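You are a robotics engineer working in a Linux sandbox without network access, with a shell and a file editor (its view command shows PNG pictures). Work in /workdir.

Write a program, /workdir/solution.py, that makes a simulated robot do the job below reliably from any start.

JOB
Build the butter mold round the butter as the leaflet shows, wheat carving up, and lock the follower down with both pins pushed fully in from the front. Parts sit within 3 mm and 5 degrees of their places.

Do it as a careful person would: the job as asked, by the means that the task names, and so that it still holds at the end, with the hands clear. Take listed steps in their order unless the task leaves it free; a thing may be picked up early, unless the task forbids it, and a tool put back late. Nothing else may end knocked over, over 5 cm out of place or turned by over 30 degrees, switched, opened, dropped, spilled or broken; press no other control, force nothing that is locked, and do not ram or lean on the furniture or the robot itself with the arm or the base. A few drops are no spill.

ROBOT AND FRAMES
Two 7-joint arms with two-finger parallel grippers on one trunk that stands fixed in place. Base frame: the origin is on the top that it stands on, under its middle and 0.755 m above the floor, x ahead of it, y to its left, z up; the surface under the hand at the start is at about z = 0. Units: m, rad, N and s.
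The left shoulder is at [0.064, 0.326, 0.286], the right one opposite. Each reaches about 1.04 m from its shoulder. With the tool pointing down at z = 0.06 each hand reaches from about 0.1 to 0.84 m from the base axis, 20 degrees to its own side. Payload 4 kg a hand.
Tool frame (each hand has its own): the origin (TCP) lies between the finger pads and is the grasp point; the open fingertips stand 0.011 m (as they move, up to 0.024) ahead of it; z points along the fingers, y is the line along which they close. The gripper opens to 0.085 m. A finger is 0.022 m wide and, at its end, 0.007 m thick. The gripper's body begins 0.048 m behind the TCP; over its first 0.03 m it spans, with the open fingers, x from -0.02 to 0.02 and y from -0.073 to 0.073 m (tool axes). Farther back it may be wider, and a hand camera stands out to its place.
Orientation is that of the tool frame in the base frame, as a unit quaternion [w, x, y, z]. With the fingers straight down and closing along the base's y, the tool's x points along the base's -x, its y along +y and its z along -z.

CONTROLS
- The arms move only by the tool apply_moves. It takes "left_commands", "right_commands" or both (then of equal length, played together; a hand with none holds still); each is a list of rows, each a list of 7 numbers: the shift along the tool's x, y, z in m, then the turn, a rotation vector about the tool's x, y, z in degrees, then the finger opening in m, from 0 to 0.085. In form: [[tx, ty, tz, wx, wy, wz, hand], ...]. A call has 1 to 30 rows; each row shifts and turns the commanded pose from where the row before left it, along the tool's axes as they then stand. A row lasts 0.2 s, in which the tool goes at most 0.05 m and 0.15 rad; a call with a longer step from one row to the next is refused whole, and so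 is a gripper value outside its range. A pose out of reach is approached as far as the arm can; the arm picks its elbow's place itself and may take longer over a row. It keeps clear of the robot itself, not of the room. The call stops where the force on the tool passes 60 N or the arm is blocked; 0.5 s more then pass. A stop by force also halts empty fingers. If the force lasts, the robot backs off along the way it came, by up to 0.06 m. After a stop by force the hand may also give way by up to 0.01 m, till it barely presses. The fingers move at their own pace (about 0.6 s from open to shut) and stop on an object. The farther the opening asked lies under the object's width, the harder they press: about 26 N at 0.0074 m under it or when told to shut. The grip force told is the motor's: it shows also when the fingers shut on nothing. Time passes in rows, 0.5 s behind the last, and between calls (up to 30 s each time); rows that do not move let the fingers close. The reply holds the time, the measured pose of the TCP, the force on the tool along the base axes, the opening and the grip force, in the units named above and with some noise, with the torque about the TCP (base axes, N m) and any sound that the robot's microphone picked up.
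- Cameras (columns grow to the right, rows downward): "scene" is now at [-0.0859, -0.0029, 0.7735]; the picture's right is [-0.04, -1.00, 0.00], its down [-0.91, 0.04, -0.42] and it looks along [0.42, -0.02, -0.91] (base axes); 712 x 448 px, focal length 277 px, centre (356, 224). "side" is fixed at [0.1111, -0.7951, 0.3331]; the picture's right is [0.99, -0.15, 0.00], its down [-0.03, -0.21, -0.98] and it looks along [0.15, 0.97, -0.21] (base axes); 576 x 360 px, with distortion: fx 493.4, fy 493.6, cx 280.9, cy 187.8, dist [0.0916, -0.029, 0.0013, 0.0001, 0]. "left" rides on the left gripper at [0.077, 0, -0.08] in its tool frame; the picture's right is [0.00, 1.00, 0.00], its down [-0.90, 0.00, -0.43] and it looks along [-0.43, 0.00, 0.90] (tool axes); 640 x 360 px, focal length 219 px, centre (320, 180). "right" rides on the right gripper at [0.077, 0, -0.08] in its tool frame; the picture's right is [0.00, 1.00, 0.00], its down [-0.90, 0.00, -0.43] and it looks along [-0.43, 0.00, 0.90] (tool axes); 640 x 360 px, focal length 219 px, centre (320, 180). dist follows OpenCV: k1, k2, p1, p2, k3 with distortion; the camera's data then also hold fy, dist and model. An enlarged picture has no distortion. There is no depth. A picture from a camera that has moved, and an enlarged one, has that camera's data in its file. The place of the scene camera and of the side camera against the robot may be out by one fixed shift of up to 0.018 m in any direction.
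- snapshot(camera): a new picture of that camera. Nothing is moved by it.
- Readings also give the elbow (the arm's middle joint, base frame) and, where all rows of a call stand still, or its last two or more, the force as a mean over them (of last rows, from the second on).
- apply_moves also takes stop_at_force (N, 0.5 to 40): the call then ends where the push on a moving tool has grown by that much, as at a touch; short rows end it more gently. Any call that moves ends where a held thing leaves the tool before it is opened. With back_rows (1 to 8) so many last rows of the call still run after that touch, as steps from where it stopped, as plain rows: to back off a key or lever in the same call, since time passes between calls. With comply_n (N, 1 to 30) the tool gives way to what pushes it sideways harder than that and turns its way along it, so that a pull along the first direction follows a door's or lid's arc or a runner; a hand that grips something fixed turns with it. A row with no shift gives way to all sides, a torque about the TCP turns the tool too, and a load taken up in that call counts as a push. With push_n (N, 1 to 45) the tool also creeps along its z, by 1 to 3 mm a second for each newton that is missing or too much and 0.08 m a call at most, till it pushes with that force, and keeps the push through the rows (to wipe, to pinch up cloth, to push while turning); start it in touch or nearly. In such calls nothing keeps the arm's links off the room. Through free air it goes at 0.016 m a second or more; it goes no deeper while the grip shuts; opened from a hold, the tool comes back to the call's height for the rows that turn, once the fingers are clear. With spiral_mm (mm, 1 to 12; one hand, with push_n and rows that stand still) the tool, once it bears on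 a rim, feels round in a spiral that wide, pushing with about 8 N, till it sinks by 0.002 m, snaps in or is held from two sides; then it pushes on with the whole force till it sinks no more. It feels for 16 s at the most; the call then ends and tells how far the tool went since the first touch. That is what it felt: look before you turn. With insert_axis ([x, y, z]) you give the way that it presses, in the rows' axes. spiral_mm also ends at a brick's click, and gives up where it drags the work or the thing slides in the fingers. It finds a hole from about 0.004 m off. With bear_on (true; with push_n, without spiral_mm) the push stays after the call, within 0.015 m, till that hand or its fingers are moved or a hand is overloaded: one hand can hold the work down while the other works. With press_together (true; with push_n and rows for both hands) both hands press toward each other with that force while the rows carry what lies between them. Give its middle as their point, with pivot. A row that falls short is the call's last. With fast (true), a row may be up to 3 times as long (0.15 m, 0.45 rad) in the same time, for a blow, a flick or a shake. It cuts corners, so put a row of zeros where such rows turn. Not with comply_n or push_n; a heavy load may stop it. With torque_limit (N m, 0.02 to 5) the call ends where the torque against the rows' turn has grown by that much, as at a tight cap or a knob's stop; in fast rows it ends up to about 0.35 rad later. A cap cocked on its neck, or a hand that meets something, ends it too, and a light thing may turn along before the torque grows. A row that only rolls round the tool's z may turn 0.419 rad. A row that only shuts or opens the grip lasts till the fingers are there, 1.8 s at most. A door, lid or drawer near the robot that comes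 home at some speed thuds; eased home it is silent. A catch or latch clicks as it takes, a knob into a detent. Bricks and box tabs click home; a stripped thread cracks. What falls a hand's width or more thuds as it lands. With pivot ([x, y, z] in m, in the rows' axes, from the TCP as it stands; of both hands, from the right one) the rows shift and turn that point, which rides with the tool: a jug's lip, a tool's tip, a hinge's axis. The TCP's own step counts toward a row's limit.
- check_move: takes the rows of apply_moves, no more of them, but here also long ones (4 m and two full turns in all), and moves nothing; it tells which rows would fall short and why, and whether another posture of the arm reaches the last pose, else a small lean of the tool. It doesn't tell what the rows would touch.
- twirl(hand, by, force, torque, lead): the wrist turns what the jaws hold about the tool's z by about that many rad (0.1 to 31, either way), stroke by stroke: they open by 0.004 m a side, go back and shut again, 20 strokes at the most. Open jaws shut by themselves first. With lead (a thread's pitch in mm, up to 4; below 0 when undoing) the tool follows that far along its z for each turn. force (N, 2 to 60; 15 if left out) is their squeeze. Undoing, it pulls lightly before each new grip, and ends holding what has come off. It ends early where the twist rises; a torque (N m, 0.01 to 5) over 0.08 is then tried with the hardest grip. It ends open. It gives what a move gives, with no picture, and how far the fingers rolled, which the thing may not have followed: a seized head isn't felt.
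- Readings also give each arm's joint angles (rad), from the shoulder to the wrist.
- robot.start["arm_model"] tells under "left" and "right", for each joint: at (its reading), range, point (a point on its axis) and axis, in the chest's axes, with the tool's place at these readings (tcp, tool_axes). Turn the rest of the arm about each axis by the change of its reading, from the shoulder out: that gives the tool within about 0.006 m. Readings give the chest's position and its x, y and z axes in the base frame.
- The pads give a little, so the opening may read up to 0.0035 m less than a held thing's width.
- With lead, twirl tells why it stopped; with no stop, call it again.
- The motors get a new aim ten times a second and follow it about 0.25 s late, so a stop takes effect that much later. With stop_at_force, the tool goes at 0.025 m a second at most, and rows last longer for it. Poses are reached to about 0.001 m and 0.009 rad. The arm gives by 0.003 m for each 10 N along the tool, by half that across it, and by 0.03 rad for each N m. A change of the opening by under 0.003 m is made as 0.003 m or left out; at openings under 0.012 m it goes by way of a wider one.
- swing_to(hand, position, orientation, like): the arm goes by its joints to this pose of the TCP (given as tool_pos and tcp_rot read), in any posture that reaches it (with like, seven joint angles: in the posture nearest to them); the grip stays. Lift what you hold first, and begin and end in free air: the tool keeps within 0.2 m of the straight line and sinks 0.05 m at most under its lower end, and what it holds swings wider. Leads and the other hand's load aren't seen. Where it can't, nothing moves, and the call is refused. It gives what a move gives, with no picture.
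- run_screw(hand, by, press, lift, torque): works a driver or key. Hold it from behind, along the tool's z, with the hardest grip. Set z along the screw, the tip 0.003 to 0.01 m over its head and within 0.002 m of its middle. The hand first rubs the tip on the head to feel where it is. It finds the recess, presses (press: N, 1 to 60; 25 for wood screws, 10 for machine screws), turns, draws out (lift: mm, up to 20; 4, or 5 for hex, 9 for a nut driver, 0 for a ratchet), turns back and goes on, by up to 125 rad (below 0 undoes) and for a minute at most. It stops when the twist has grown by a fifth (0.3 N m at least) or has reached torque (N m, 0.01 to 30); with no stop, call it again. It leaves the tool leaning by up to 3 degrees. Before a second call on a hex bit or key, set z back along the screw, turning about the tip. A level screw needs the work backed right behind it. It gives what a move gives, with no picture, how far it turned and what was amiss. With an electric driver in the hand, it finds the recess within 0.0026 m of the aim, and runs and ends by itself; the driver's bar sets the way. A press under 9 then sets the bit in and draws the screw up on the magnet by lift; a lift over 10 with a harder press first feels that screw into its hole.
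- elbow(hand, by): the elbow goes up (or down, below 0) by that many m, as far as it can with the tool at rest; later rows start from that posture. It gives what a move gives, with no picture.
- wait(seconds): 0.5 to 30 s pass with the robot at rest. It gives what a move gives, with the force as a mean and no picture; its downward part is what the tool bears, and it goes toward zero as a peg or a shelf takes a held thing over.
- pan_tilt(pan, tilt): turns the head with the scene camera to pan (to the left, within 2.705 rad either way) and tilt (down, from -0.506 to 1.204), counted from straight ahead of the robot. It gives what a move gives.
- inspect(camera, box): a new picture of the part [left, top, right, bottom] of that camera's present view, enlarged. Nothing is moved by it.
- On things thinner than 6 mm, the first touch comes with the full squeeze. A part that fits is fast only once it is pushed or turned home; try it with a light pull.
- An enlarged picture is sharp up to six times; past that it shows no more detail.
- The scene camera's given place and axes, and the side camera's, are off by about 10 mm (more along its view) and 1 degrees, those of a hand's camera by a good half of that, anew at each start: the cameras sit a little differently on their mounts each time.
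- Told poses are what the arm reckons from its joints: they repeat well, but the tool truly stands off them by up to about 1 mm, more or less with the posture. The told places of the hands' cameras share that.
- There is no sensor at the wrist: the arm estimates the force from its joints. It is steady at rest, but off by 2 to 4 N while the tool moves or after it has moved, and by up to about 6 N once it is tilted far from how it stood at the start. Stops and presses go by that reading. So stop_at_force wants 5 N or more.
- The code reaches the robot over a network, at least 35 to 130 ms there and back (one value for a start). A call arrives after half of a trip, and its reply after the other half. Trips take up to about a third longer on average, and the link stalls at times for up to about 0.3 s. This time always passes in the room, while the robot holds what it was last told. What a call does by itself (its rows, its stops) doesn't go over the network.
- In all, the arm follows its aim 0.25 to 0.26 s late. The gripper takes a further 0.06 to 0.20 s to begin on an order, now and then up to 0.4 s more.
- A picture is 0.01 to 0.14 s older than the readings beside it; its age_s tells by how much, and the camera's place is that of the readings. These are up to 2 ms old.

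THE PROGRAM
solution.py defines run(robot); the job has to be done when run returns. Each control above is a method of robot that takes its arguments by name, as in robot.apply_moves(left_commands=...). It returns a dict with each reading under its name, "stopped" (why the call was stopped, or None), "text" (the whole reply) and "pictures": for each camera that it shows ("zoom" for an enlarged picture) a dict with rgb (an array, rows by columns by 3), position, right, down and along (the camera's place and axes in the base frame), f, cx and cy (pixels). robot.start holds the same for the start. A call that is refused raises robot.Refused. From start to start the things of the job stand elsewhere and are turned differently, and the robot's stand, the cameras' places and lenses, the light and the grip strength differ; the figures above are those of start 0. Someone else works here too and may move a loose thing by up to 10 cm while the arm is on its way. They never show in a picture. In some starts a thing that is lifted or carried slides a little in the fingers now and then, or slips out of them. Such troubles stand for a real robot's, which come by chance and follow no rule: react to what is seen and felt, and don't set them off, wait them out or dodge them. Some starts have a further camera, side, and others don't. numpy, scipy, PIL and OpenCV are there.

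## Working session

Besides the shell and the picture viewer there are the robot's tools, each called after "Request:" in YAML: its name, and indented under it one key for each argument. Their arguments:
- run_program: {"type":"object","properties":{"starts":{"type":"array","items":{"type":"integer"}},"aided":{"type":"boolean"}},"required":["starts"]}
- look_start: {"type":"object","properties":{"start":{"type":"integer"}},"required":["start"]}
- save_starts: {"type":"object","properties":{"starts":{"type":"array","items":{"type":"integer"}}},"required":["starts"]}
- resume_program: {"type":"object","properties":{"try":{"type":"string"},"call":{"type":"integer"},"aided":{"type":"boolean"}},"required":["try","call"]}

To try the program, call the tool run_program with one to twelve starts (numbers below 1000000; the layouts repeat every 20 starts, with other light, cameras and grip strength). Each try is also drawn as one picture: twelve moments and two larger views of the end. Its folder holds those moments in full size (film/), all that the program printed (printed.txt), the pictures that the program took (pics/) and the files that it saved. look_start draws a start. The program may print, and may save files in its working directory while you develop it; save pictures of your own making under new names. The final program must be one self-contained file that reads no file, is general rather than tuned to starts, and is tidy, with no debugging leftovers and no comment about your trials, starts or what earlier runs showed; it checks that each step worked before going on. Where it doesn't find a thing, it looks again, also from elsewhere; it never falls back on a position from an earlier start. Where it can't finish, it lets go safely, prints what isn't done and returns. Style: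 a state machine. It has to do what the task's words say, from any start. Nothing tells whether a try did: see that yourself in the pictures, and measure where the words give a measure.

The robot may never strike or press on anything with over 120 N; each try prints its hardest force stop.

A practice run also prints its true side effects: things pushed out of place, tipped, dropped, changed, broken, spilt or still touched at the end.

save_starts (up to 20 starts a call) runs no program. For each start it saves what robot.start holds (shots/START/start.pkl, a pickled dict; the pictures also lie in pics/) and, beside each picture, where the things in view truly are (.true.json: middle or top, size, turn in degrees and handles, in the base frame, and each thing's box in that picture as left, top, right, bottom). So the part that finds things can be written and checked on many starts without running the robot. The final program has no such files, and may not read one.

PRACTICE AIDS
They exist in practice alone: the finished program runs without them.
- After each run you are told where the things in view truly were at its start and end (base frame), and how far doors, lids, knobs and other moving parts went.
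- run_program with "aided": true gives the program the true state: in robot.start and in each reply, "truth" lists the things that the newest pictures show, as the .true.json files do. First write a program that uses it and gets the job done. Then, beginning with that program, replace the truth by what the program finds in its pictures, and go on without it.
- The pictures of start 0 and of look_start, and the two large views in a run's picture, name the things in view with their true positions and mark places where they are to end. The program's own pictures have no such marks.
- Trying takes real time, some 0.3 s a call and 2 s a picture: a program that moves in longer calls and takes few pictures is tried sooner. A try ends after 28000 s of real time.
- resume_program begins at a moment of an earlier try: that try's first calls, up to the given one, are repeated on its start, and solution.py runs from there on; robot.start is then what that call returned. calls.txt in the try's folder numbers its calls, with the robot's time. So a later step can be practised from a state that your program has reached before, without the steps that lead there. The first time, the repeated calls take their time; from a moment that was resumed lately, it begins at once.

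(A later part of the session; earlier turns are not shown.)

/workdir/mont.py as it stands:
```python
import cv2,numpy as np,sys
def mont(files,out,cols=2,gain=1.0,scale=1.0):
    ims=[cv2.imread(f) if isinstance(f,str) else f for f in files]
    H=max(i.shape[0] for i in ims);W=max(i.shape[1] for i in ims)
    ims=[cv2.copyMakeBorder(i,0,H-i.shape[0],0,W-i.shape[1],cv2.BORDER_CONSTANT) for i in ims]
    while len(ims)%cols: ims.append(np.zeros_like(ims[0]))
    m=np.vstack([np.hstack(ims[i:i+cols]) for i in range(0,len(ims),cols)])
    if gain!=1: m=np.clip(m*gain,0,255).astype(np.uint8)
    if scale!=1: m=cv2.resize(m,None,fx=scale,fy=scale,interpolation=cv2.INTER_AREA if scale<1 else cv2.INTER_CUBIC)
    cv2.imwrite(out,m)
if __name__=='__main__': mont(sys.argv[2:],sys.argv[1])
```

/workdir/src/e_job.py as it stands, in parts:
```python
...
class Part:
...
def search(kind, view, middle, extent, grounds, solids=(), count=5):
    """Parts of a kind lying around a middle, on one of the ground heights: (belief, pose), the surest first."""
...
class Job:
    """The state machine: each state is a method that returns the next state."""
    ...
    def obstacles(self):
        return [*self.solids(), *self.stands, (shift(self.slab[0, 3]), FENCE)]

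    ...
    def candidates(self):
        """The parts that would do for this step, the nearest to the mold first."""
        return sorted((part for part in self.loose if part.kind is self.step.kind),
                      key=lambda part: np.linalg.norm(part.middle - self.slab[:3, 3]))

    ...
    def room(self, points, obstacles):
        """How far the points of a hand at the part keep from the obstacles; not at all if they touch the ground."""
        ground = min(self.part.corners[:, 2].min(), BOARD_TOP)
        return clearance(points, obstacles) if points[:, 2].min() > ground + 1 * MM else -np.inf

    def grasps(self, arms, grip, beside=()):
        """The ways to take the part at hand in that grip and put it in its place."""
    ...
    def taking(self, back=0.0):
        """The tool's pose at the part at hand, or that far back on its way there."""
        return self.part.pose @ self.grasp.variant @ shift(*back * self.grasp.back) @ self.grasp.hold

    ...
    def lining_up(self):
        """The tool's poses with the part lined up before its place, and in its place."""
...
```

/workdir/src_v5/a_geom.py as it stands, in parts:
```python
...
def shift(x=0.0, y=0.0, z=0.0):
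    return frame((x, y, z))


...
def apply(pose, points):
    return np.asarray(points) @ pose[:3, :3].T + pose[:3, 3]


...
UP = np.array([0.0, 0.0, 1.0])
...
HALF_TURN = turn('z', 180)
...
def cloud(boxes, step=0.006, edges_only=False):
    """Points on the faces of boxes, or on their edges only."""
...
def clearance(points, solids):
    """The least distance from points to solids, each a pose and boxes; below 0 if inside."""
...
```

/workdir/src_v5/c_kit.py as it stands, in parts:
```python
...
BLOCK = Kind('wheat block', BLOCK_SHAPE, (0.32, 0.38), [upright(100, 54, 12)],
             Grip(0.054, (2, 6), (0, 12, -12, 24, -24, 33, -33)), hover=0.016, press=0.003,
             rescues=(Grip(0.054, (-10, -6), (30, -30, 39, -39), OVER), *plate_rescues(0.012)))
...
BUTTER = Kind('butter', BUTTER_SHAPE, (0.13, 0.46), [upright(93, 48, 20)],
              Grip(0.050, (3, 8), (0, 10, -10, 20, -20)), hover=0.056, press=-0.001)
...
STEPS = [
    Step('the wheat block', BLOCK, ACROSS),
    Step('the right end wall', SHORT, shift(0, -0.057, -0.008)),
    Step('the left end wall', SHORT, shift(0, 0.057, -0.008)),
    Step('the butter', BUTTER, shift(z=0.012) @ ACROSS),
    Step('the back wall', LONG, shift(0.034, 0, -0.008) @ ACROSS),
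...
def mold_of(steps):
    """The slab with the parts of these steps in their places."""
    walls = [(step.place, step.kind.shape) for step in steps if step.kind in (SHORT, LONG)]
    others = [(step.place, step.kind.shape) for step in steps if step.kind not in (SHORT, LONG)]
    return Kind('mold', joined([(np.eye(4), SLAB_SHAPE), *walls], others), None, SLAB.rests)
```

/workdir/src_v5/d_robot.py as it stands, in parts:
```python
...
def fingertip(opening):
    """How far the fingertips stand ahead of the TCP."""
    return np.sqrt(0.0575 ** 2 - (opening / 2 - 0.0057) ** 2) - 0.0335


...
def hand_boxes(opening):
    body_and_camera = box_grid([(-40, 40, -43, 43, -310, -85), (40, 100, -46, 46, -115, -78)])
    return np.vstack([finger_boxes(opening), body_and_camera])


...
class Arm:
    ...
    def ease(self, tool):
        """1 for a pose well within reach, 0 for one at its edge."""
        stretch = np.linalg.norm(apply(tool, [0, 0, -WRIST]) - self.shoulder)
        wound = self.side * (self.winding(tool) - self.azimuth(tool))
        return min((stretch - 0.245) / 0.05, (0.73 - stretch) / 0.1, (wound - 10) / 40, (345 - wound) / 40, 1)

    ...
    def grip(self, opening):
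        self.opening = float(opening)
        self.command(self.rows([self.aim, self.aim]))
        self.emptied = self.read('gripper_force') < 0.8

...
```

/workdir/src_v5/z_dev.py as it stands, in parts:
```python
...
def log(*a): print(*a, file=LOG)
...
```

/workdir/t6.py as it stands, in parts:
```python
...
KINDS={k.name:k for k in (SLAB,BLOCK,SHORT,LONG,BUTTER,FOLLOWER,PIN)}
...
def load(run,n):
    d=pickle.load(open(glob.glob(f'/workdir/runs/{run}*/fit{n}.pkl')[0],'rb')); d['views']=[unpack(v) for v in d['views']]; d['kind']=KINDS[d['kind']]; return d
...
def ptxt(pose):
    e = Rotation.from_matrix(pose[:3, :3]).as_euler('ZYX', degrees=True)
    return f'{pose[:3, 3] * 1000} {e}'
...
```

```bash
cd /workdir; for r in runs/043_start7 runs/044_start125 runs/046_start{301,348,370,437} runs/049_start504; do echo $r; awk '/^[a-z]/{st=$1" "$2} /^find_part/{s=$5$6$7} s&&(/swing/||/move .* False.*\] \[/){print s,st,$0}' $r/log.txt | sed 's/  */ /g; s/\[ /[/g; s/ \]/]/g' | cut -c1-190; done
```

```text
runs/043_start7
thebutter carry #138 move right False off [0.4 -0.6 0.2] 0.3 [1.9, 1.3, 0.7] [0.059, 0.588, -1.223, 2.047, 0.674, 0.988, -0.063]
thebutter find_part #161 swing left [1.351, -0.449, 1.861, 1.693, -0.044, 1.621, -1.025] -> [-0.586, 0.23, 0.349, 1.676, -0.363, 1.738, -0.524]
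thefrontwall carry #274 move right False off [-0.1 0.4 -0.3] 0.3 [1.3, -0.6, 0.7] [0.141, 0.278, -1.014, 2.044, 0.283, 0.969, 0.267]
thefollower carry #343 move right False off [2.4 13. -0.3] 7.4 [0.1, 2.0, 2.6] [0.496, 0.283, -0.515, 2.014, 0.18, 0.88, -0.979]
thefollower find_part #374 swing left [1.738, -0.258, 2.531, 1.684, -0.218, 1.677, -0.7] -> [-0.592, 0.227, 0.347, 1.677, -0.365, 1.737, -0.524]
therightpin carry #456 move left False off [0.1 0.3 0.6] 0.1 [-1.4, -1.3, -0.5] [0.798, 0.653, -0.621, 1.688, 0.028, 0.99, -1.346]
therightpin survey #460 move left False off [-0.4 1.2 -2.] 0.2 [-0.5, 0.0, -0.8] [-0.819, 0.234, 0.065, 1.67, -0.332, 1.712, -0.583]
therightpin survey #460 move left False off [-0.2 -0.5 2.1] 0.3 [-0.2, 0.3, -1.1] [0.869, 0.648, -0.796, 1.503, 0.48, 1.192, 0.372]
runs/044_start125
thefrontwall carry #254 move right False off [10.7 0.3 -0.6] 0.4 [-0.5, -0.8, 0.3] [0.234, 0.908, -1.731, 1.976, 0.902, 1.449, -0.654]
therightpin find_part #447 swing left [1.765, -0.243, 2.562, 1.686, -0.227, 1.689, -0.698] -> [-0.565, 0.223, 0.372, 1.679, -0.368, 1.745, -0.52]
therightpin find_part #447 move right False off [-0.3 12.1 -0.4] 1.7 [-1.9, -0.4, 0.8] [-3.061, -0.634, -1.543, 1.676, -0.576, 2.053, 0.112]
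therightpin find_part #447 swing right [-3.061, -0.634, -1.543, 1.676, -0.576, 2.053, 0.112] -> [-0.641, 0.218, 0.288, 1.686, -0.36, 1.726, -0.536]
therightpin survey #472 move right False off [-1.9 0.4 1.1] 0.1 [-1.1, -0.9, 1.7] [0.733, 0.805, -1.073, 1.422, 0.71, 1.33, 1.728]
therightpin find_part #501 swing left [1.335, -0.454, 1.836, 1.7, -0.044, 1.62, -1.038] -> [-0.578, 0.222, 0.349, 1.677, -0.363, 1.742, -0.532]
therightpin find_part #538 move left False off [-1.8 1.1 -0.5] 0.3 [0.3, 0.7, -1.5] [-0.026, 0.342, 1.145, 1.7, -0.471, 1.855, -0.271]
therightpin find_part #538 move right False off [-2.3 -1.2 -1.7] 0.5 [0.4, 0.0, 0.9] [-0.129, 0.3, 0.991, 1.709, -0.447, 1.812, -0.326]
therightpin find_part #574 swing right [1.297, -0.651, 1.564, 1.703, 0.112, 1.618, -1.295] -> [-0.576, 0.227, 0.368, 1.684, -0.368, 1.74, -0.515]
therightpin find_part #611 swing left [1.3, -0.689, 1.508, 1.7, 0.141, 1.627, -1.358] -> [-0.579, 0.22, 0.353, 1.681, -0.367, 1.742, -0.527]
therightpin find_part #699 swing left [1.447, -1.052, 1.136, 1.693, 0.407, 1.759, -1.85] -> [-0.592, 0.22, 0.337, 1.679, -0.363, 1.742, -0.538]
therightpin find_part #736 move right False off [-2.1 -0.8 -0.8] 0.3 [-1.3, 0.8, 0.7] [-0.164, 0.286, 0.93, 1.703, -0.435, 1.805, -0.354]
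runs/046_start301
thewheatblock approach #36 move right False off [0. 1.2 1.9] 0.2 [1.3, 0.0, 0.9] [0.944, 0.984, -0.808, 1.089, 0.67, 1.312, -0.234]
thewheatblock approach #36 move right False off [0.4 3.8 12.4] 2.8 [-1.9, -2.1, 20.3] [0.96, 1.115, -0.817, 1.112, 0.639, 1.208, -0.237]
thewheatblock approach #36 move right False off [-0. 4.1 12.5] 2.5 [-3.1, -4.0, 38.4] [0.951, 1.126, -0.84, 1.107, 0.653, 1.216, -0.239]
thewheatblock survey #41 move right False off [28. 1.9 -12.9] 5.0 [0.4, -0.7, -0.4] [-0.927, 0.305, -0.227, 1.606, -0.258, 1.676, -0.794]
thewheatblock survey #41 swing right [-0.927, 0.305, -0.227, 1.606, -0.258, 1.676, -0.794] -> [-0.597, 0.225, 0.337, 1.684, -0.365, 1.735, -0.527]
thewheatblock find_part #55 move right False off [-3. -0.7 1.8] 0.1 [0.3, -0.8, -2.1] [-0.204, 0.271, 0.862, 1.695, -0.422, 1.799, -0.38]
thewheatblock approach #58 move right False off [3.1 0.7 -2.5] 0.2 [-0.1, -0.3, 1.8] [1.159, 0.826, -0.195, 1.189, 0.141, 1.134, 0.094]
thebutter find_part #140 move left False off [-0.9 1.8 -2.2] 0.4 [-1.4, -1.7, -1.6] [-0.874, 0.23, 0.002, 1.676, -0.323, 1.709, -0.593]
runs/046_start348
thefrontwall find_part #392 swing right [1.321, -0.482, 1.78, 1.7, -0.021, 1.616, -1.082] -> [-0.581, 0.22, 0.347, 1.681, -0.365, 1.74, -0.529]
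runs/046_start370
thewheatblock approach #37 move right False off [0.1 0.7 2.] 0.3 [-0.9, -1.0, 0.6] [1.473, 0.745, 0.36, 1.354, -0.274, 1.089, 0.253]
thefollower find_part #239 swing right [1.307, -0.689, 1.524, 1.702, 0.138, 1.623, -1.353] -> [-0.588, 0.225, 0.346, 1.682, -0.367, 1.737, -0.525]
runs/046_start437
therightend find_part #59 move right False off [0. 1. 1.8] 0.2 [-3.5, -0.5, 3.3] [-1.269, 0.257, -0.52, 1.662, -0.251, 1.669, -0.738]
therightpin plan_grasp #340 move left False off [-2. 0.8 -0.7] 0.4 [-0.3, -1.5, 0.9] [-0.482, 0.227, 0.499, 1.696, -0.379, 1.749, -0.478]
therightpin approach #344 move left False off [-1.6 1.2 -3.] 0.6 [-0.2, 0.5, 1.2] [1.215, 0.887, -0.37, 1.114, 0.335, 1.201, -1.588]
runs/049_start504
thewheatblock carry #45 move left False off [-1.2 -1.6 0.3] 0.3 [0.5, -0.5, 1.8] [-0.353, 0.183, -0.145, 1.871, -0.433, 1.414, -0.869]
thefrontwall carry #314 move right False off [-1.4 0.2 -1.8] 0.1 [1.0, -0.4, 1.1] [0.73, 0.377, -0.529, 1.806, 0.22, 1.014, 0.222]
thefollower find_part #332 move right False off [-0.5 0.9 2.4] 0.4 [1.4, 2.1, -0.1] [-0.442, 0.229, 0.534, 1.688, -0.386, 1.752, -0.483]
thefollower approach #337 move right False off [-2.1 0.9 1.2] 0.1 [0.1, 0.1, -0.1] [0.946, 0.757, -0.51, 1.339, 0.377, 1.14, 0.08]
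```

```bash
cd /workdir; sed -n '/^find_part #3[0-9] /,/^find_part.*right end/p' runs/046_start301/log.txt | cut -c1-200 | head -40; sed -n 34,48p runs/046_start301/calls.txt; ls runs/046_start301/pics | grep png | sed -n 18,30p | tr '\n' ' '; ls runs/046_start301/film
```

```text
find_part #34 t=103.4 real=158 the wheat block   
    search wheat block 0.22 [(0.76, 187, 268, 12), (0.59, 188, 277, 12), (0.52, 185, 256, 12)]
    search end wall 0.22 [(0.79, 305, 269, 12), (0.76, 303, 202, 12)]
    search butter 0.22 [(0.5, 339, 47, 12)]
    search side wall 0.22 [(0.77, 345, -233, 12), (0.76, 280, -233, 12)]
    search follower 0.22 [(0.8, 249, 137, 12), (0.54, 249, 127, 12)]
plan_grasp #35 t=103.4 real=191    
approach #36 t=103.4 real=203  ('right', 12, 0, 0, 1)  
    move right False off [0.  1.2 1.9] 0.2 [1.3, 0.0, 0.9] [0.944, 0.984, -0.808, 1.089, 0.67, 1.312, -0.234]
    [1] approach wheat block 0.88  [183.5 264.8   5.7] [83.4  3.3  9.6] err [-3.5  0.  -6.4] (true yaw -97.0 tilt 0)
    search wheat block 0.03 [(0.67, 187, 266, 12)]
    move right False off [ 0.4  3.8 12.4] 2.8 [-1.9, -2.1, 20.3] [0.96, 1.115, -0.817, 1.112, 0.639, 1.208, -0.237]
    move right False off [-0.   4.1 12.5] 2.5 [-3.1, -4.0, 38.4] [0.951, 1.126, -0.84, 1.107, 0.653, 1.216, -0.239]
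survey #41 t=133.9 real=218    
    move right False off [ 28.    1.9 -12.9] 5.0 [0.4, -0.7, -0.4] [-0.927, 0.305, -0.227, 1.606, -0.258, 1.676, -0.794]
    swing right [-0.927, 0.305, -0.227, 1.606, -0.258, 1.676, -0.794] -> [-0.597, 0.225, 0.337, 1.684, -0.365, 1.735, -0.527]
    check: right: row 2, 3, 4, 5 (row 2: the arm would meet the other arm; short by 0.008 m and 0.175 rad; no clear postu
    search wheat block 0.12 [(0.82, 188, 266, 12), (0.78, 192, 266, 0)]
    search wheat block 0.12 [(0.74, 181, 266, 0), (0.73, 187, 265, 12), (0.63, 189, 282, 12)]
    free_fit took 7
    [2] survey wheat block 0.78 [0.86, 0.77, 0.81] [187.5 265.7  12.8] [82.9 -0.6  0.6] err [-0.4  0.7  0.8] (true yaw -97.0 tilt 0)
find_part #55 t=163.4 real=259 the wheat block   
    move right False off [-3.  -0.7  1.8] 0.1 [0.3, -0.8, -2.1] [-0.204, 0.271, 0.862, 1.695, -0.422, 1.799, -0.38]
    [3] still_there butter 0.53  [338.9  47.1  11.4] [90.4 -0.2  0.1] err [ 0.9  2.1 -0.6] (true yaw -90.0 tilt 0)
    search pin 0.22 [(0.79, 189, -267, 20), (0.74, 189, -192, 20), (0.69, 199, -189, 32), (0.67, 226, -189, 30)]
plan_grasp #57 t=175.9 real=281    
approach #58 t=175.9 real=289  ('right', 24, 0, 0, 1)  
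    move right False off [ 3.1  0.7 -2.5] 0.2 [-0.1, -0.3, 1.8] [1.159, 0.826, -0.195, 1.189, 0.141, 1.134, 0.094]
    [4] approach wheat block 0.92  [183.2 266.1   4.6] [83.  -0.1 10.3] err [-3.7  1.  -7.5] (true yaw -97.0 tilt 0)
    [5] approach wheat block 0.84 [0.81, 0.9] [187.3 265.8  12.4] [82.9  0.   0. ] err [-0.7  0.8  0.4] (true yaw -97.0 tilt 0)
take #63 t=194.5 real=301   ('[187.3 265.8  12.4] [82.9  0.   0. ]', 'err [-0.7  0.8  0.4] (true yaw -97.0 tilt 0)') 
    move right True off [-0.2 -0.9  0.2] 0.2 [0.5, -0.6, 0.8] 
    [6] take wheat block 0.99  [187.6 266.   12.4] [82.9  0.2  0. ] err [-0.4  1.   0.4] (true yaw -97.0 tilt 0)
carry #66 t=199.0 real=308    (0.054, 33.6)
insert #70 t=206.3 real=322    (0.054, 34.2)
    [7] measure_mold slab 0.86  [214.3 -19.1  38.2] [0.1 0.  0. ] err [-0.7  0.9  0.2] (true yaw -90.0 tilt 0)
    [8] measure_hold wheat block 0.70 [0.69, 0.7] [215.3 -18.1  84.1] [-90.1  -1.1  -0.2] err [0.4 1.  3.1] (true yaw -90.0 tilt 4)
    [9] measure_hold wheat block 0.90 [0.92, 0.88] [214.3 -18.3  80.6] [-89.8  -2.4   0.1] err [-0.7  1.  -0.4] (true yaw -90.0 tilt 4)
    [10] measure_mold slab 0.95  [214.4 -19.1  38.4] [0.1 0.  0. ] err [-0.6  0.9  0.4] (true yaw -90.0 tilt 0)
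    [11] measure_hold wheat block 0.97 [0.98, 0.96] [214.5 -19.1  55.4] [-89.8  -1.5  -0.2] err [-0.5  1.1  0.4] (true yaw -90.0 tilt 2)
34 103.5 s inspect
35 105.1 s inspect
36 122.5 s check_move
37 128.5 s apply_moves
38 129.5 s apply_moves
39 129.6 s inspect
40 132.9 s apply_moves
41 133.9 s apply_moves
42 140.7 s apply_moves
43 143.0 s swing_to
44 144.0 s apply_moves
45 144.1 s check_move
46 150.7 s apply_moves
47 154.1 s apply_moves
48 154.2 s snapshot
043_right.png 046_zoom.png 047_zoom.png 053_zoom.png 064_right.png 069_right.png 072_right.png 075_zoom.png 080_zoom.png 082_right.png 084_right.png 091_right.png 092_zoom.png 00_0s.png
01_30s.png
02_65s.png
03_96s.png
04_141s.png
05_191s.png
06_232s.png
07_287s.png
08_358s.png
09_446s.png
10_554s.png
11_677s.png
```

```bash
cd /workdir; cat > t43.py <<'EOF'
import re,glob,numpy as np
n=0
for r in sorted(glob.glob('runs/04[3469]_*')):
    for l in open(r+'/log.txt'):
        m=re.search(r'\[(\d+)\] approach ([a-z ]+) ([01]\.\d\d) (\[[^\]]*,[^\]]*\])? *\[(.*?)\] \[(.*?)\] err \[(.*?)\].*tilt (\d+)',l)
        if m and m[2]!='pin':
            n+=1; e=np.array(m[6].split(),float); t=np.degrees(np.arccos(abs(np.cos(np.radians(e[1]))*np.cos(np.radians(e[2])))))
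            if t>1 or int(m[8])>1: print(r,m[1],m[2],m[3],m[4],round(t),'true',m[8],m[7])
print(n)
EOF
python3 t43.py; grep -c "" /dev/null; for r in runs/04[3469]_*; do grep -H "move .* False" $r/log.txt | python3 -c "
import sys,re,numpy as np
for l in sys.stdin:
    m=re.search(r'\] [\d.]+ \[(.*?)\]',l)
    f=np.array(m[1].split(','),float)
    if np.linalg.norm(f)>9: print(re.sub(' +',' ',l[5:130]).strip())
"; done
```

```text
runs/043_start11 5 wheat block 0.71 None 7 true 0 -0.5 -2.4 -4.4
runs/043_start11 28 end wall 0.92 None 90 true 90 -1.  -0.5 -0.2
runs/043_start11 29 end wall 0.94 [0.92, 0.97] 90 true 90 -1.  -0.6  0.2
runs/043_start15 1 wheat block 0.88 None 11 true 12 -1.2 -1.4 -1. 
runs/043_start15 2 wheat block 0.90 [0.86, 0.99] 12 true 12 -0.9 -1.3 -0.1
runs/043_start16 1 wheat block 0.84 None 7 true 0 -1.7 -0.8 -3.4
runs/043_start16 29 end wall 0.81 None 90 true 90 -0.7 -0.6  0.3
runs/043_start16 30 end wall 0.88 [0.81, 0.89] 90 true 90 -0.7 -0.7  0.1
runs/043_start16 50 butter 0.99 None 0 true 180 -1.1 -1.3 -1. 
runs/043_start16 51 butter 0.95 [0.96, 0.96] 0 true 180 -1.5 -1.7 -0. 
runs/043_start16 53 butter 0.92 None 0 true 180 -0.4 -0.8 -0.8
runs/043_start16 54 butter 0.90 [0.9, 0.99] 0 true 180 -0.5 -1.3 -0.9
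runs/043_start16 55 butter 0.99 None 0 true 180 -1.  -1.2 -0.9
runs/043_start16 56 butter 0.92 [0.93, 0.94] 0 true 180 -1.5 -1.8  0.3
runs/043_start16 58 butter 0.98 None 0 true 180 -1.1 -1.1 -0.8
runs/043_start16 59 butter 0.95 [0.95, 0.97] 0 true 180 -1.5 -1.5  0.1
runs/043_start17 11 wheat block 0.92 None 13 true 166  0.7 -3.2 -0.8
runs/043_start17 12 wheat block 0.91 [0.84, 0.99] 14 true 166  1.1 -2.8  0.6
runs/043_start17 197 side wall 0.40 None 76 true 115 -0.4 -1.2 -5.4
runs/043_start17 199 side wall 0.30 None 90 true 115  1.7 -1.2 -3.4
runs/043_start19 61 side wall 0.34 None 14 true 47 -22.9   0.7 -29.2
runs/043_start19 67 side wall 0.35 None 12 true 47 -15.3   1.5 -30.7
runs/043_start7 64 side wall 0.89 None 15 true 15 1.1 0.2 1.4
runs/043_start7 65 side wall 0.92 [0.91, 0.98] 15 true 15 1.1 0.3 1.4
runs/044_start125 21 end wall 0.57 None 11 true 0  1.9 -8.6  9.5
runs/044_start125 67 side wall 0.87 None 90 true 90  0.4 -0.6  0. 
runs/044_start125 68 side wall 0.89 [0.9, 0.95] 90 true 90  0.5 -0.6  0.2
runs/044_start186 1 wheat block 0.84 None 7 true 0 -1.  -1.2 -6.1
runs/044_start213 1 wheat block 0.83 None 7 true 0 -0.1 -0.4 -2.5
runs/046_start301 1 wheat block 0.88 None 10 true 0 -3.5  0.  -6.4
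runs/046_start301 4 wheat block 0.92 None 10 true 0 -3.7  1.  -7.5
runs/046_start327 156 side wall 0.93 None 13 true 13 1.4 0.3 0.2
runs/046_start327 157 side wall 0.92 [0.95, 0.88] 13 true 13  0.9 -0.6  2.2
runs/046_start327 187 side wall 0.88 None 15 true 14 0.8 0.1 0.7
runs/046_start327 188 side wall 0.91 [0.92, 0.94] 15 true 14 0.9 0.  0.7
runs/046_start327 207 side wall 0.90 None 18 true 18 0.5 0.2 0.3
runs/046_start327 208 side wall 0.93 [0.94, 0.99] 18 true 18 0.4 0.3 0. 
runs/046_start327 227 side wall 0.93 None 20 true 20  1.8  0.8 -0.1
runs/046_start327 228 side wall 0.91 [0.95, 0.96] 20 true 20  2.   0.9 -0.3
runs/046_start327 247 side wall 0.90 None 22 true 22 1.8 0.4 0.2
runs/046_start327 248 side wall 0.95 [0.91, 0.99] 22 true 22 1.9 0.1 1.2
runs/046_start392 1 wheat block 0.79 None 14 true 12 -1.6  0.2 -2.4
runs/046_start392 2 wheat block 0.85 [0.78, 0.97] 13 true 12 -1.3  0.2  0.3
runs/046_start415 1 wheat block 0.87 None 11 true 12 -0.2 -0.5 -0.5
runs/046_start415 2 wheat block 0.91 [0.87, 0.99] 12 true 12  0.  -0.6  0.2
runs/049_start500 1 wheat block 0.95 None 11 true 11 -1.4  0.1 -0.6
runs/049_start500 2 wheat block 0.95 [0.96, 0.98] 11 true 11 -1.1  0.2 -0. 
runs/049_start501 32 butter 0.75 None 7 true 0 -6.7 -2.5  5. 
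runs/049_start503 1 wheat block 0.84 None 9 true 0 -2.9 -1.5 -4.9
runs/049_start509 1 wheat block 0.83 None 7 true 0 -1.2 -1.8 -4.6
runs/049_start513 1 wheat block 0.82 None 9 true 0  0.1 -2.3 -4.7
455
0
043_start17/log.txt: move right False off [0.1 1.1 2.9] 0.1 [-2.7, -1.8, 15.7] [0.745, 0.278, -0.093, 1.99, 0.031, 0.878,
043_start17/log.txt: move right False off [-0. 0.3 2.4] 0.2 [-2.7, -1.1, 11.3] [0.761, 0.288, -0.091, 1.977, 0.051, 0.8
043_start17/log.txt: move right False off [-0.3 0.4 2.8] 0.3 [-2.8, -0.2, 14.3] [0.766, 0.293, -0.091, 1.972, 0.058, 0.9
043_start17/log.txt: move right False off [0.1 0. 2.7] 0.2 [-2.6, 0.7, 9.9] [0.773, 0.297, -0.093, 1.967, 0.072, 0.911, 0
043_start17/log.txt: move right False off [-0.5 0.2 2.6] 0.2 [-3.4, 0.0, 15.3] [0.787, 0.309, -0.096, 1.955, 0.093, 0.92
043_start17/log.txt: move right False off [-1.3 0.6 3.1] 0.2 [-2.0, -1.2, 8.9] [0.407, 0.367, -0.588, 1.937, 0.253, 0.91
043_start17/log.txt: move right False off [-0.8 0.9 2.8] 0.3 [-3.8, -1.7, 13.9] [0.407, 0.37, -0.586, 1.936, 0.253, 0.91
043_start17/log.txt: move right False off [-0.4 0.3 2.2] 0.5 [-2.3, -0.5, 11.8] [0.915, 0.271, 0.122, 2.005, -0.047, 0.8
043_start17/log.txt: move right False off [-0.7 -0.3 1.8] 0.2 [-3.3, -2.4, 11.6] [0.925, 0.283, 0.122, 1.991, -0.03, 0.88
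043_start17/log.txt: move right False off [-0. 0.8 2.1] 0.5 [-2.8, -0.6, 10.1] [0.944, 0.29, 0.12, 1.983, -0.007, 0.89,
043_start17/log.txt: move right False off [-0.5 0.8 2.2] 0.4 [-2.8, -1.4, 12.0] [0.415, 0.358, -0.572, 1.943, 0.246, 0.8
043_start17/log.txt: move right False off [ 0.7 -0.6 2.7] 0.7 [-2.4, -0.4, 8.8] [0.447, 0.368, -0.56, 1.925, 0.271, 0.929
043_start17/log.txt: move right False off [0.4 0.7 2. ] 0.4 [-3.2, -0.9, 13.0] [0.44, 0.372, -0.562, 1.922, 0.262, 0.929,
043_start17/log.txt: move right False off [0.4 0.3 2.6] 0.4 [-2.7, -0.3, 14.8] [0.48, 0.38, -0.548, 1.908, 0.291, 0.958, 0
043_start17/log.txt: move right False off [ 0.6 -0.9 2.2] 0.7 [-2.0, 0.5, 9.0] [0.487, 0.4, -0.545, 1.881, 0.29, 0.993, 0
043_start17/log.txt: move right False off [-0.4 0.5 2. ] 0.2 [-1.0, -1.8, 9.6] [0.838, 0.307, -0.026, 1.953, 0.017, 0.87
043_start17/log.txt: move right False off [0.1 0.6 2. ] 0.4 [-3.1, -0.4, 12.5] [0.974, 0.433, 0.014, 1.777, 0.134, 1.119,
046_start301/log.txt: move right False off [ 0.4 3.8 12.4] 2.8 [-1.9, -2.1, 20.3] [0.96, 1.115, -0.817, 1.112, 0.639, 1.2
046_start301/log.txt: move right False off [-0. 4.1 12.5] 2.5 [-3.1, -4.0, 38.4] [0.951, 1.126, -0.84, 1.107, 0.653, 1.2
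```

```bash
cd /workdir; cat > t44.py <<'EOF'
from t6 import *
d=load('046_start301',1); p=d['pose']; print(ptxt(p), ptxt(d['guesses'][0]))
for pose in (p,d['guesses'][0]):
  for tips in (2,):
    hold=BLOCK.grip.hold(12,tips); t=apply(hold,[0,0,fingertip(BLOCK.grip.opening)])
    so=max(((BLOCK.shape.corners-t)@UP).max()+.012,.02)
    over=pose@HALF_TURN@shift(z=so)@hold
    hand=apply(over,cloud(hand_boxes(BLOCK.grip.opening),.008))
    print(so,ptxt(over),[round(clearance(hand,[s])*1000,1) for s in d['solids']],[np.round(s[0][:3,3]*1000) for s in d['solids']])
    print(ptxt(d['views'][0].pose))
EOF
python3 t44.py
```

```text
[183.5  264.8    5.72] [83.44  3.25  9.56] [186.98 268.35  12.  ] [82.16  0.    0.  ]
0.02 [189.32 254.44  47.66] [  83.44    3.25 -170.44] [np.float64(20.0), np.float64(-0.1), np.float64(20.0), np.float64(20.0), np.float64(20.0), np.float64(20.0), np.float64(20.0)] [array([214., -19.,  38.]), array([305., 269.,  12.]), array([303., 202.,  12.]), array([339.,  47.,  12.]), array([ 345., -233.,   12.]), array([ 280., -233.,   12.]), array([249., 137.,  12.])]
[252.69 323.37 206.22] [ -7.36   0.11 154.83]
0.02 [185.34 256.46  53.91] [ 82.16   0.   180.  ] [np.float64(20.0), np.float64(6.7), np.float64(20.0), np.float64(20.0), np.float64(20.0), np.float64(20.0), np.float64(20.0)] [array([214., -19.,  38.]), array([305., 269.,  12.]), array([303., 202.,  12.]), array([339.,  47.,  12.]), array([ 345., -233.,   12.]), array([ 280., -233.,   12.]), array([249., 137.,  12.])]
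[252.69 323.37 206.22] [ -7.36   0.11 154.83]
```

```bash
cd /workdir; cat t27.py | head -40; cat t36.py | head -30
```

```text
from t6 import *
import re
from multiprocessing import Pool
cv2.setNumThreads(1)
cases=[]
for run in sorted(glob.glob('runs/03[3467]_*')+glob.glob('runs/04[0-9]_*')):
    seen=[]
    for l in open(run+'/log.txt'):
        m=re.match(r'\s+\[(\d+)\] survey ([a-z ]+) ([01]\.\d\d)',l)
        if m and 'err' in l:
            d=pickle.load(open(f'{run}/fit{m[1]}.pkl','rb')); near=d['guesses'][:3,3]
            key=(m[2],tuple(sorted(tuple(np.round(np.array(t['centre'])*100)) for t in d['truth'])))
            if seen.count(key)<2 and min(np.linalg.norm((t['centre']-near)[:2]) for t in d['truth'])<0.16: cases.append((run[5:],int(m[1]))); seen.append(key)
def one(c):
    d=load(*c); k=d['kind']; t=time.time()
    s,p=free_fit(k,d['guesses'],d['views'],d['solids'][0][0],d['solids']); mid=Part(k,p).middle
    b=k.shape.corners; mid=apply(p,(b.min(0)+b.max(0))/2)
    tr=min(d['truth'],key=lambda u:np.linalg.norm(u['centre']-mid))
    return f"{c[0][:3]}_{c[0][9:]}:{c[1]} {k.name[:6]} {s:.2f} e{np.linalg.norm(tr['centre']-mid)*1000:.0f} t{tr['tilt']}", np.linalg.norm(tr['centre']-mid)<0.004 and s>0.5, time.time()-t
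if __name__=='__main__':
    if len(sys.argv)>1: exec(sys.argv[1])
    with Pool(2) as p: res=p.map(one,cases,1)
    print(sum(r[1] for r in res),'of',len(res),'mean s',np.mean([r[2] for r in res]).round(1)); print('; '.join(r[0] for r in res if not r[1]))
from t34 import *
def one(c):
    d=load(*c[:2]); t=time.time()
    s,p=held_fit(PIN,d['guesses'][1 if len(d['guesses'])>1 else 0],d['guesses'][0]@PIN.grip.hold(-50,-9),d['views'],d['solids'])
    return np.r_[err(d,p),s,len(d['views']),time.time()-t]
if __name__=='__main__':
    C=[c for c in cases if c[2]=='measure_hold']; keep=[];last=None
    for c in C:
        k=load(*c[:2])['views'][0].raw.sum()
        if k!=last: keep.append(c)
        last=k
    with Pool(2) as p: R=np.array(p.map(one,keep,4))
    m=R[:,6]==2
    print(len(R),m.sum(),'mean',R[m].mean(0),'sd',R[m].std(0),'min',R[:,5].min())
    for c,r in zip(keep,R):
        if abs(r[4])>1.3 or r[5]<0.6: print(c[:2],r)
```

```bash
cd /workdir; cat > t45.py <<'EOF'
from t6 import *
import types
def job_at(path):
    st=pickle.load(open(path,'rb')); robot=types.SimpleNamespace(start=st['start'],Refused=Exception)
    job=Job(robot); job.rig.readings=st['readings']; job.slab=st['slab']; job.placed={STEPS[k]:v for k,v in st['placed'].items()}; job.mold=mold_of(job.placed)
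    job.loose=[Part(KINDS[k],p) for k,p in st['loose']]; job.stands=st['stands']; job.step=next((s for s in STEPS if s not in job.placed),None)
    return job
def states(run): return sorted(glob.glob(run+'/state*.pkl'),key=lambda f:int(f.split('state')[-1][:-4]))
if __name__=='__main__':
  for run in sorted(glob.glob('runs/04[69]_*')):
    S=states(run)
    if len(S)<4: continue
    job=job_at(S[3]); c=job.candidates()
    if not c: continue
    job.part=c[0]; out=[]
    G=list(job.grasps(job.rig.arms,BUTTER.grip))
    for off in (0,10,20):
        g=min((g for g in G if abs(g.name[1])==off),key=lambda g:g.cost,default=None)
        if g:
            job.grasp=g; pts=apply(g.hold,cloud(hand_boxes(g.grip.opening),.008))
            out.append(f"{g.name[0][0]}{g.name[1:3]} c{g.cost:.2f} src{job.room(apply(job.part.pose@g.variant,pts),job.obstacles())*1e3:.1f} dst{clearance(apply(job.slab@g.place,pts),job.obstacles())*1e3:.1f} e{min(g.arm.ease(job.taking()),g.arm.ease(job.lining_up()[1])):.2f}")
    print(run[14:],' | '.join(out))
EOF
python3 t45.py
```

```text
301 r(0, -20) c-1.40 src11.6 dst5.3 e1.00 | l(10, 0) c-1.90 src4.3 dst5.4 e1.00 | l(20, 0) c-1.80 src14.3 dst5.4 e1.00
327 l(0, 20) c-1.40 src12.4 dst5.7 e1.00 | l(10, 0) c-1.90 src5.4 dst5.8 e1.00 | l(20, 0) c-1.80 src13.9 dst5.8 e1.00
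348 l(0, 20) c-1.30 src9.3 dst5.6 e0.90 | r(-10, 0) c-1.44 src2.2 dst5.6 e1.00 | l(20, 0) c-1.80 src12.1 dst5.7 e1.00
370 l(0, 20) c-1.40 src10.2 dst6.0 e1.00 | r(-10, 0) c-1.58 src2.7 dst6.1 e1.00 | l(20, 0) c-1.80 src12.6 dst6.1 e1.00
392 r(0, -20) c-1.27 src11.5 dst5.8 e0.98 | l(10, 0) c-1.90 src4.2 dst5.8 e1.00 | r(-20, 0) c-1.80 src14.1 dst5.8 e1.00
415 l(0, 20) c-1.30 src12.4 dst5.7 e0.90 | r(-10, 0) c-1.90 src5.1 dst5.8 e1.00 | l(20, 0) c-1.80 src15.0 dst5.8 e1.00
437 l(0, 0) c-1.99 src5.0 dst5.4 e1.00 | r(10, 0) c-1.76 src3.5 dst5.3 e1.00 | r(20, 0) c-1.28 src2.0 dst5.3 e1.00
459 l(0, 0) c-1.52 src2.1 dst5.8 e1.00 | l(10, 0) c-1.90 src5.8 dst5.8 e1.00 | l(20, 0) c-1.80 src15.5 dst5.7 e1.00
500 r(0, -20) c-1.28 src10.5 dst5.6 e0.98 | r(-10, 0) c-1.75 src3.4 dst5.7 e1.00 | l(20, 0) c-1.80 src13.3 dst5.7 e1.00
501 l(0, 20) c-1.40 src7.1 dst5.5 e1.00 | l(10, 0) c-1.90 src4.1 dst5.6 e1.00 | l(20, 0) c-1.80 src6.9 dst5.6 e1.00
502 l(0, 0) c-1.99 src20.0 dst5.5 e1.00 | l(10, 0) c-1.89 src20.0 dst5.5 e1.00 | l(20, 0) c-1.79 src20.0 dst5.4 e1.00
503 l(0, 0) c-1.64 src2.6 dst5.6 e1.00 | l(10, 0) c-1.89 src7.1 dst5.6 e1.00 | l(20, 0) c-1.79 src16.5 dst5.6 e1.00
504 l(0, 20) c-1.32 src10.6 dst5.6 e0.92 | r(-10, 0) c-1.77 src3.5 dst5.7 e1.00 | l(20, 0) c-1.80 src13.4 dst5.6 e1.00
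506 l(0, 20) c-1.33 src11.7 dst5.4 e0.93 | l(10, 0) c-1.90 src4.6 dst5.5 e1.00 | r(-20, 0) c-1.80 src13.9 dst5.5 e1.00
509 r(0, -20) c-1.40 src11.2 dst5.5 e1.00 | r(-10, 0) c-1.78 src3.5 dst5.6 e1.00 | r(-20, 0) c-1.80 src13.4 dst5.6 e1.00
511 l(0, 20) c-1.40 src11.0 dst5.8 e1.00 | r(-10, 0) c-1.85 src3.8 dst5.9 e1.00 | r(-20, 0) c-1.80 src13.7 dst5.9 e1.00
513 l(0, 0) c-1.99 src12.3 dst5.5 e1.00 | r(10, 0) c-1.89 src9.8 dst5.6 e1.00 | l(20, 0) c-1.79 src10.7 dst5.5 e1.00
```

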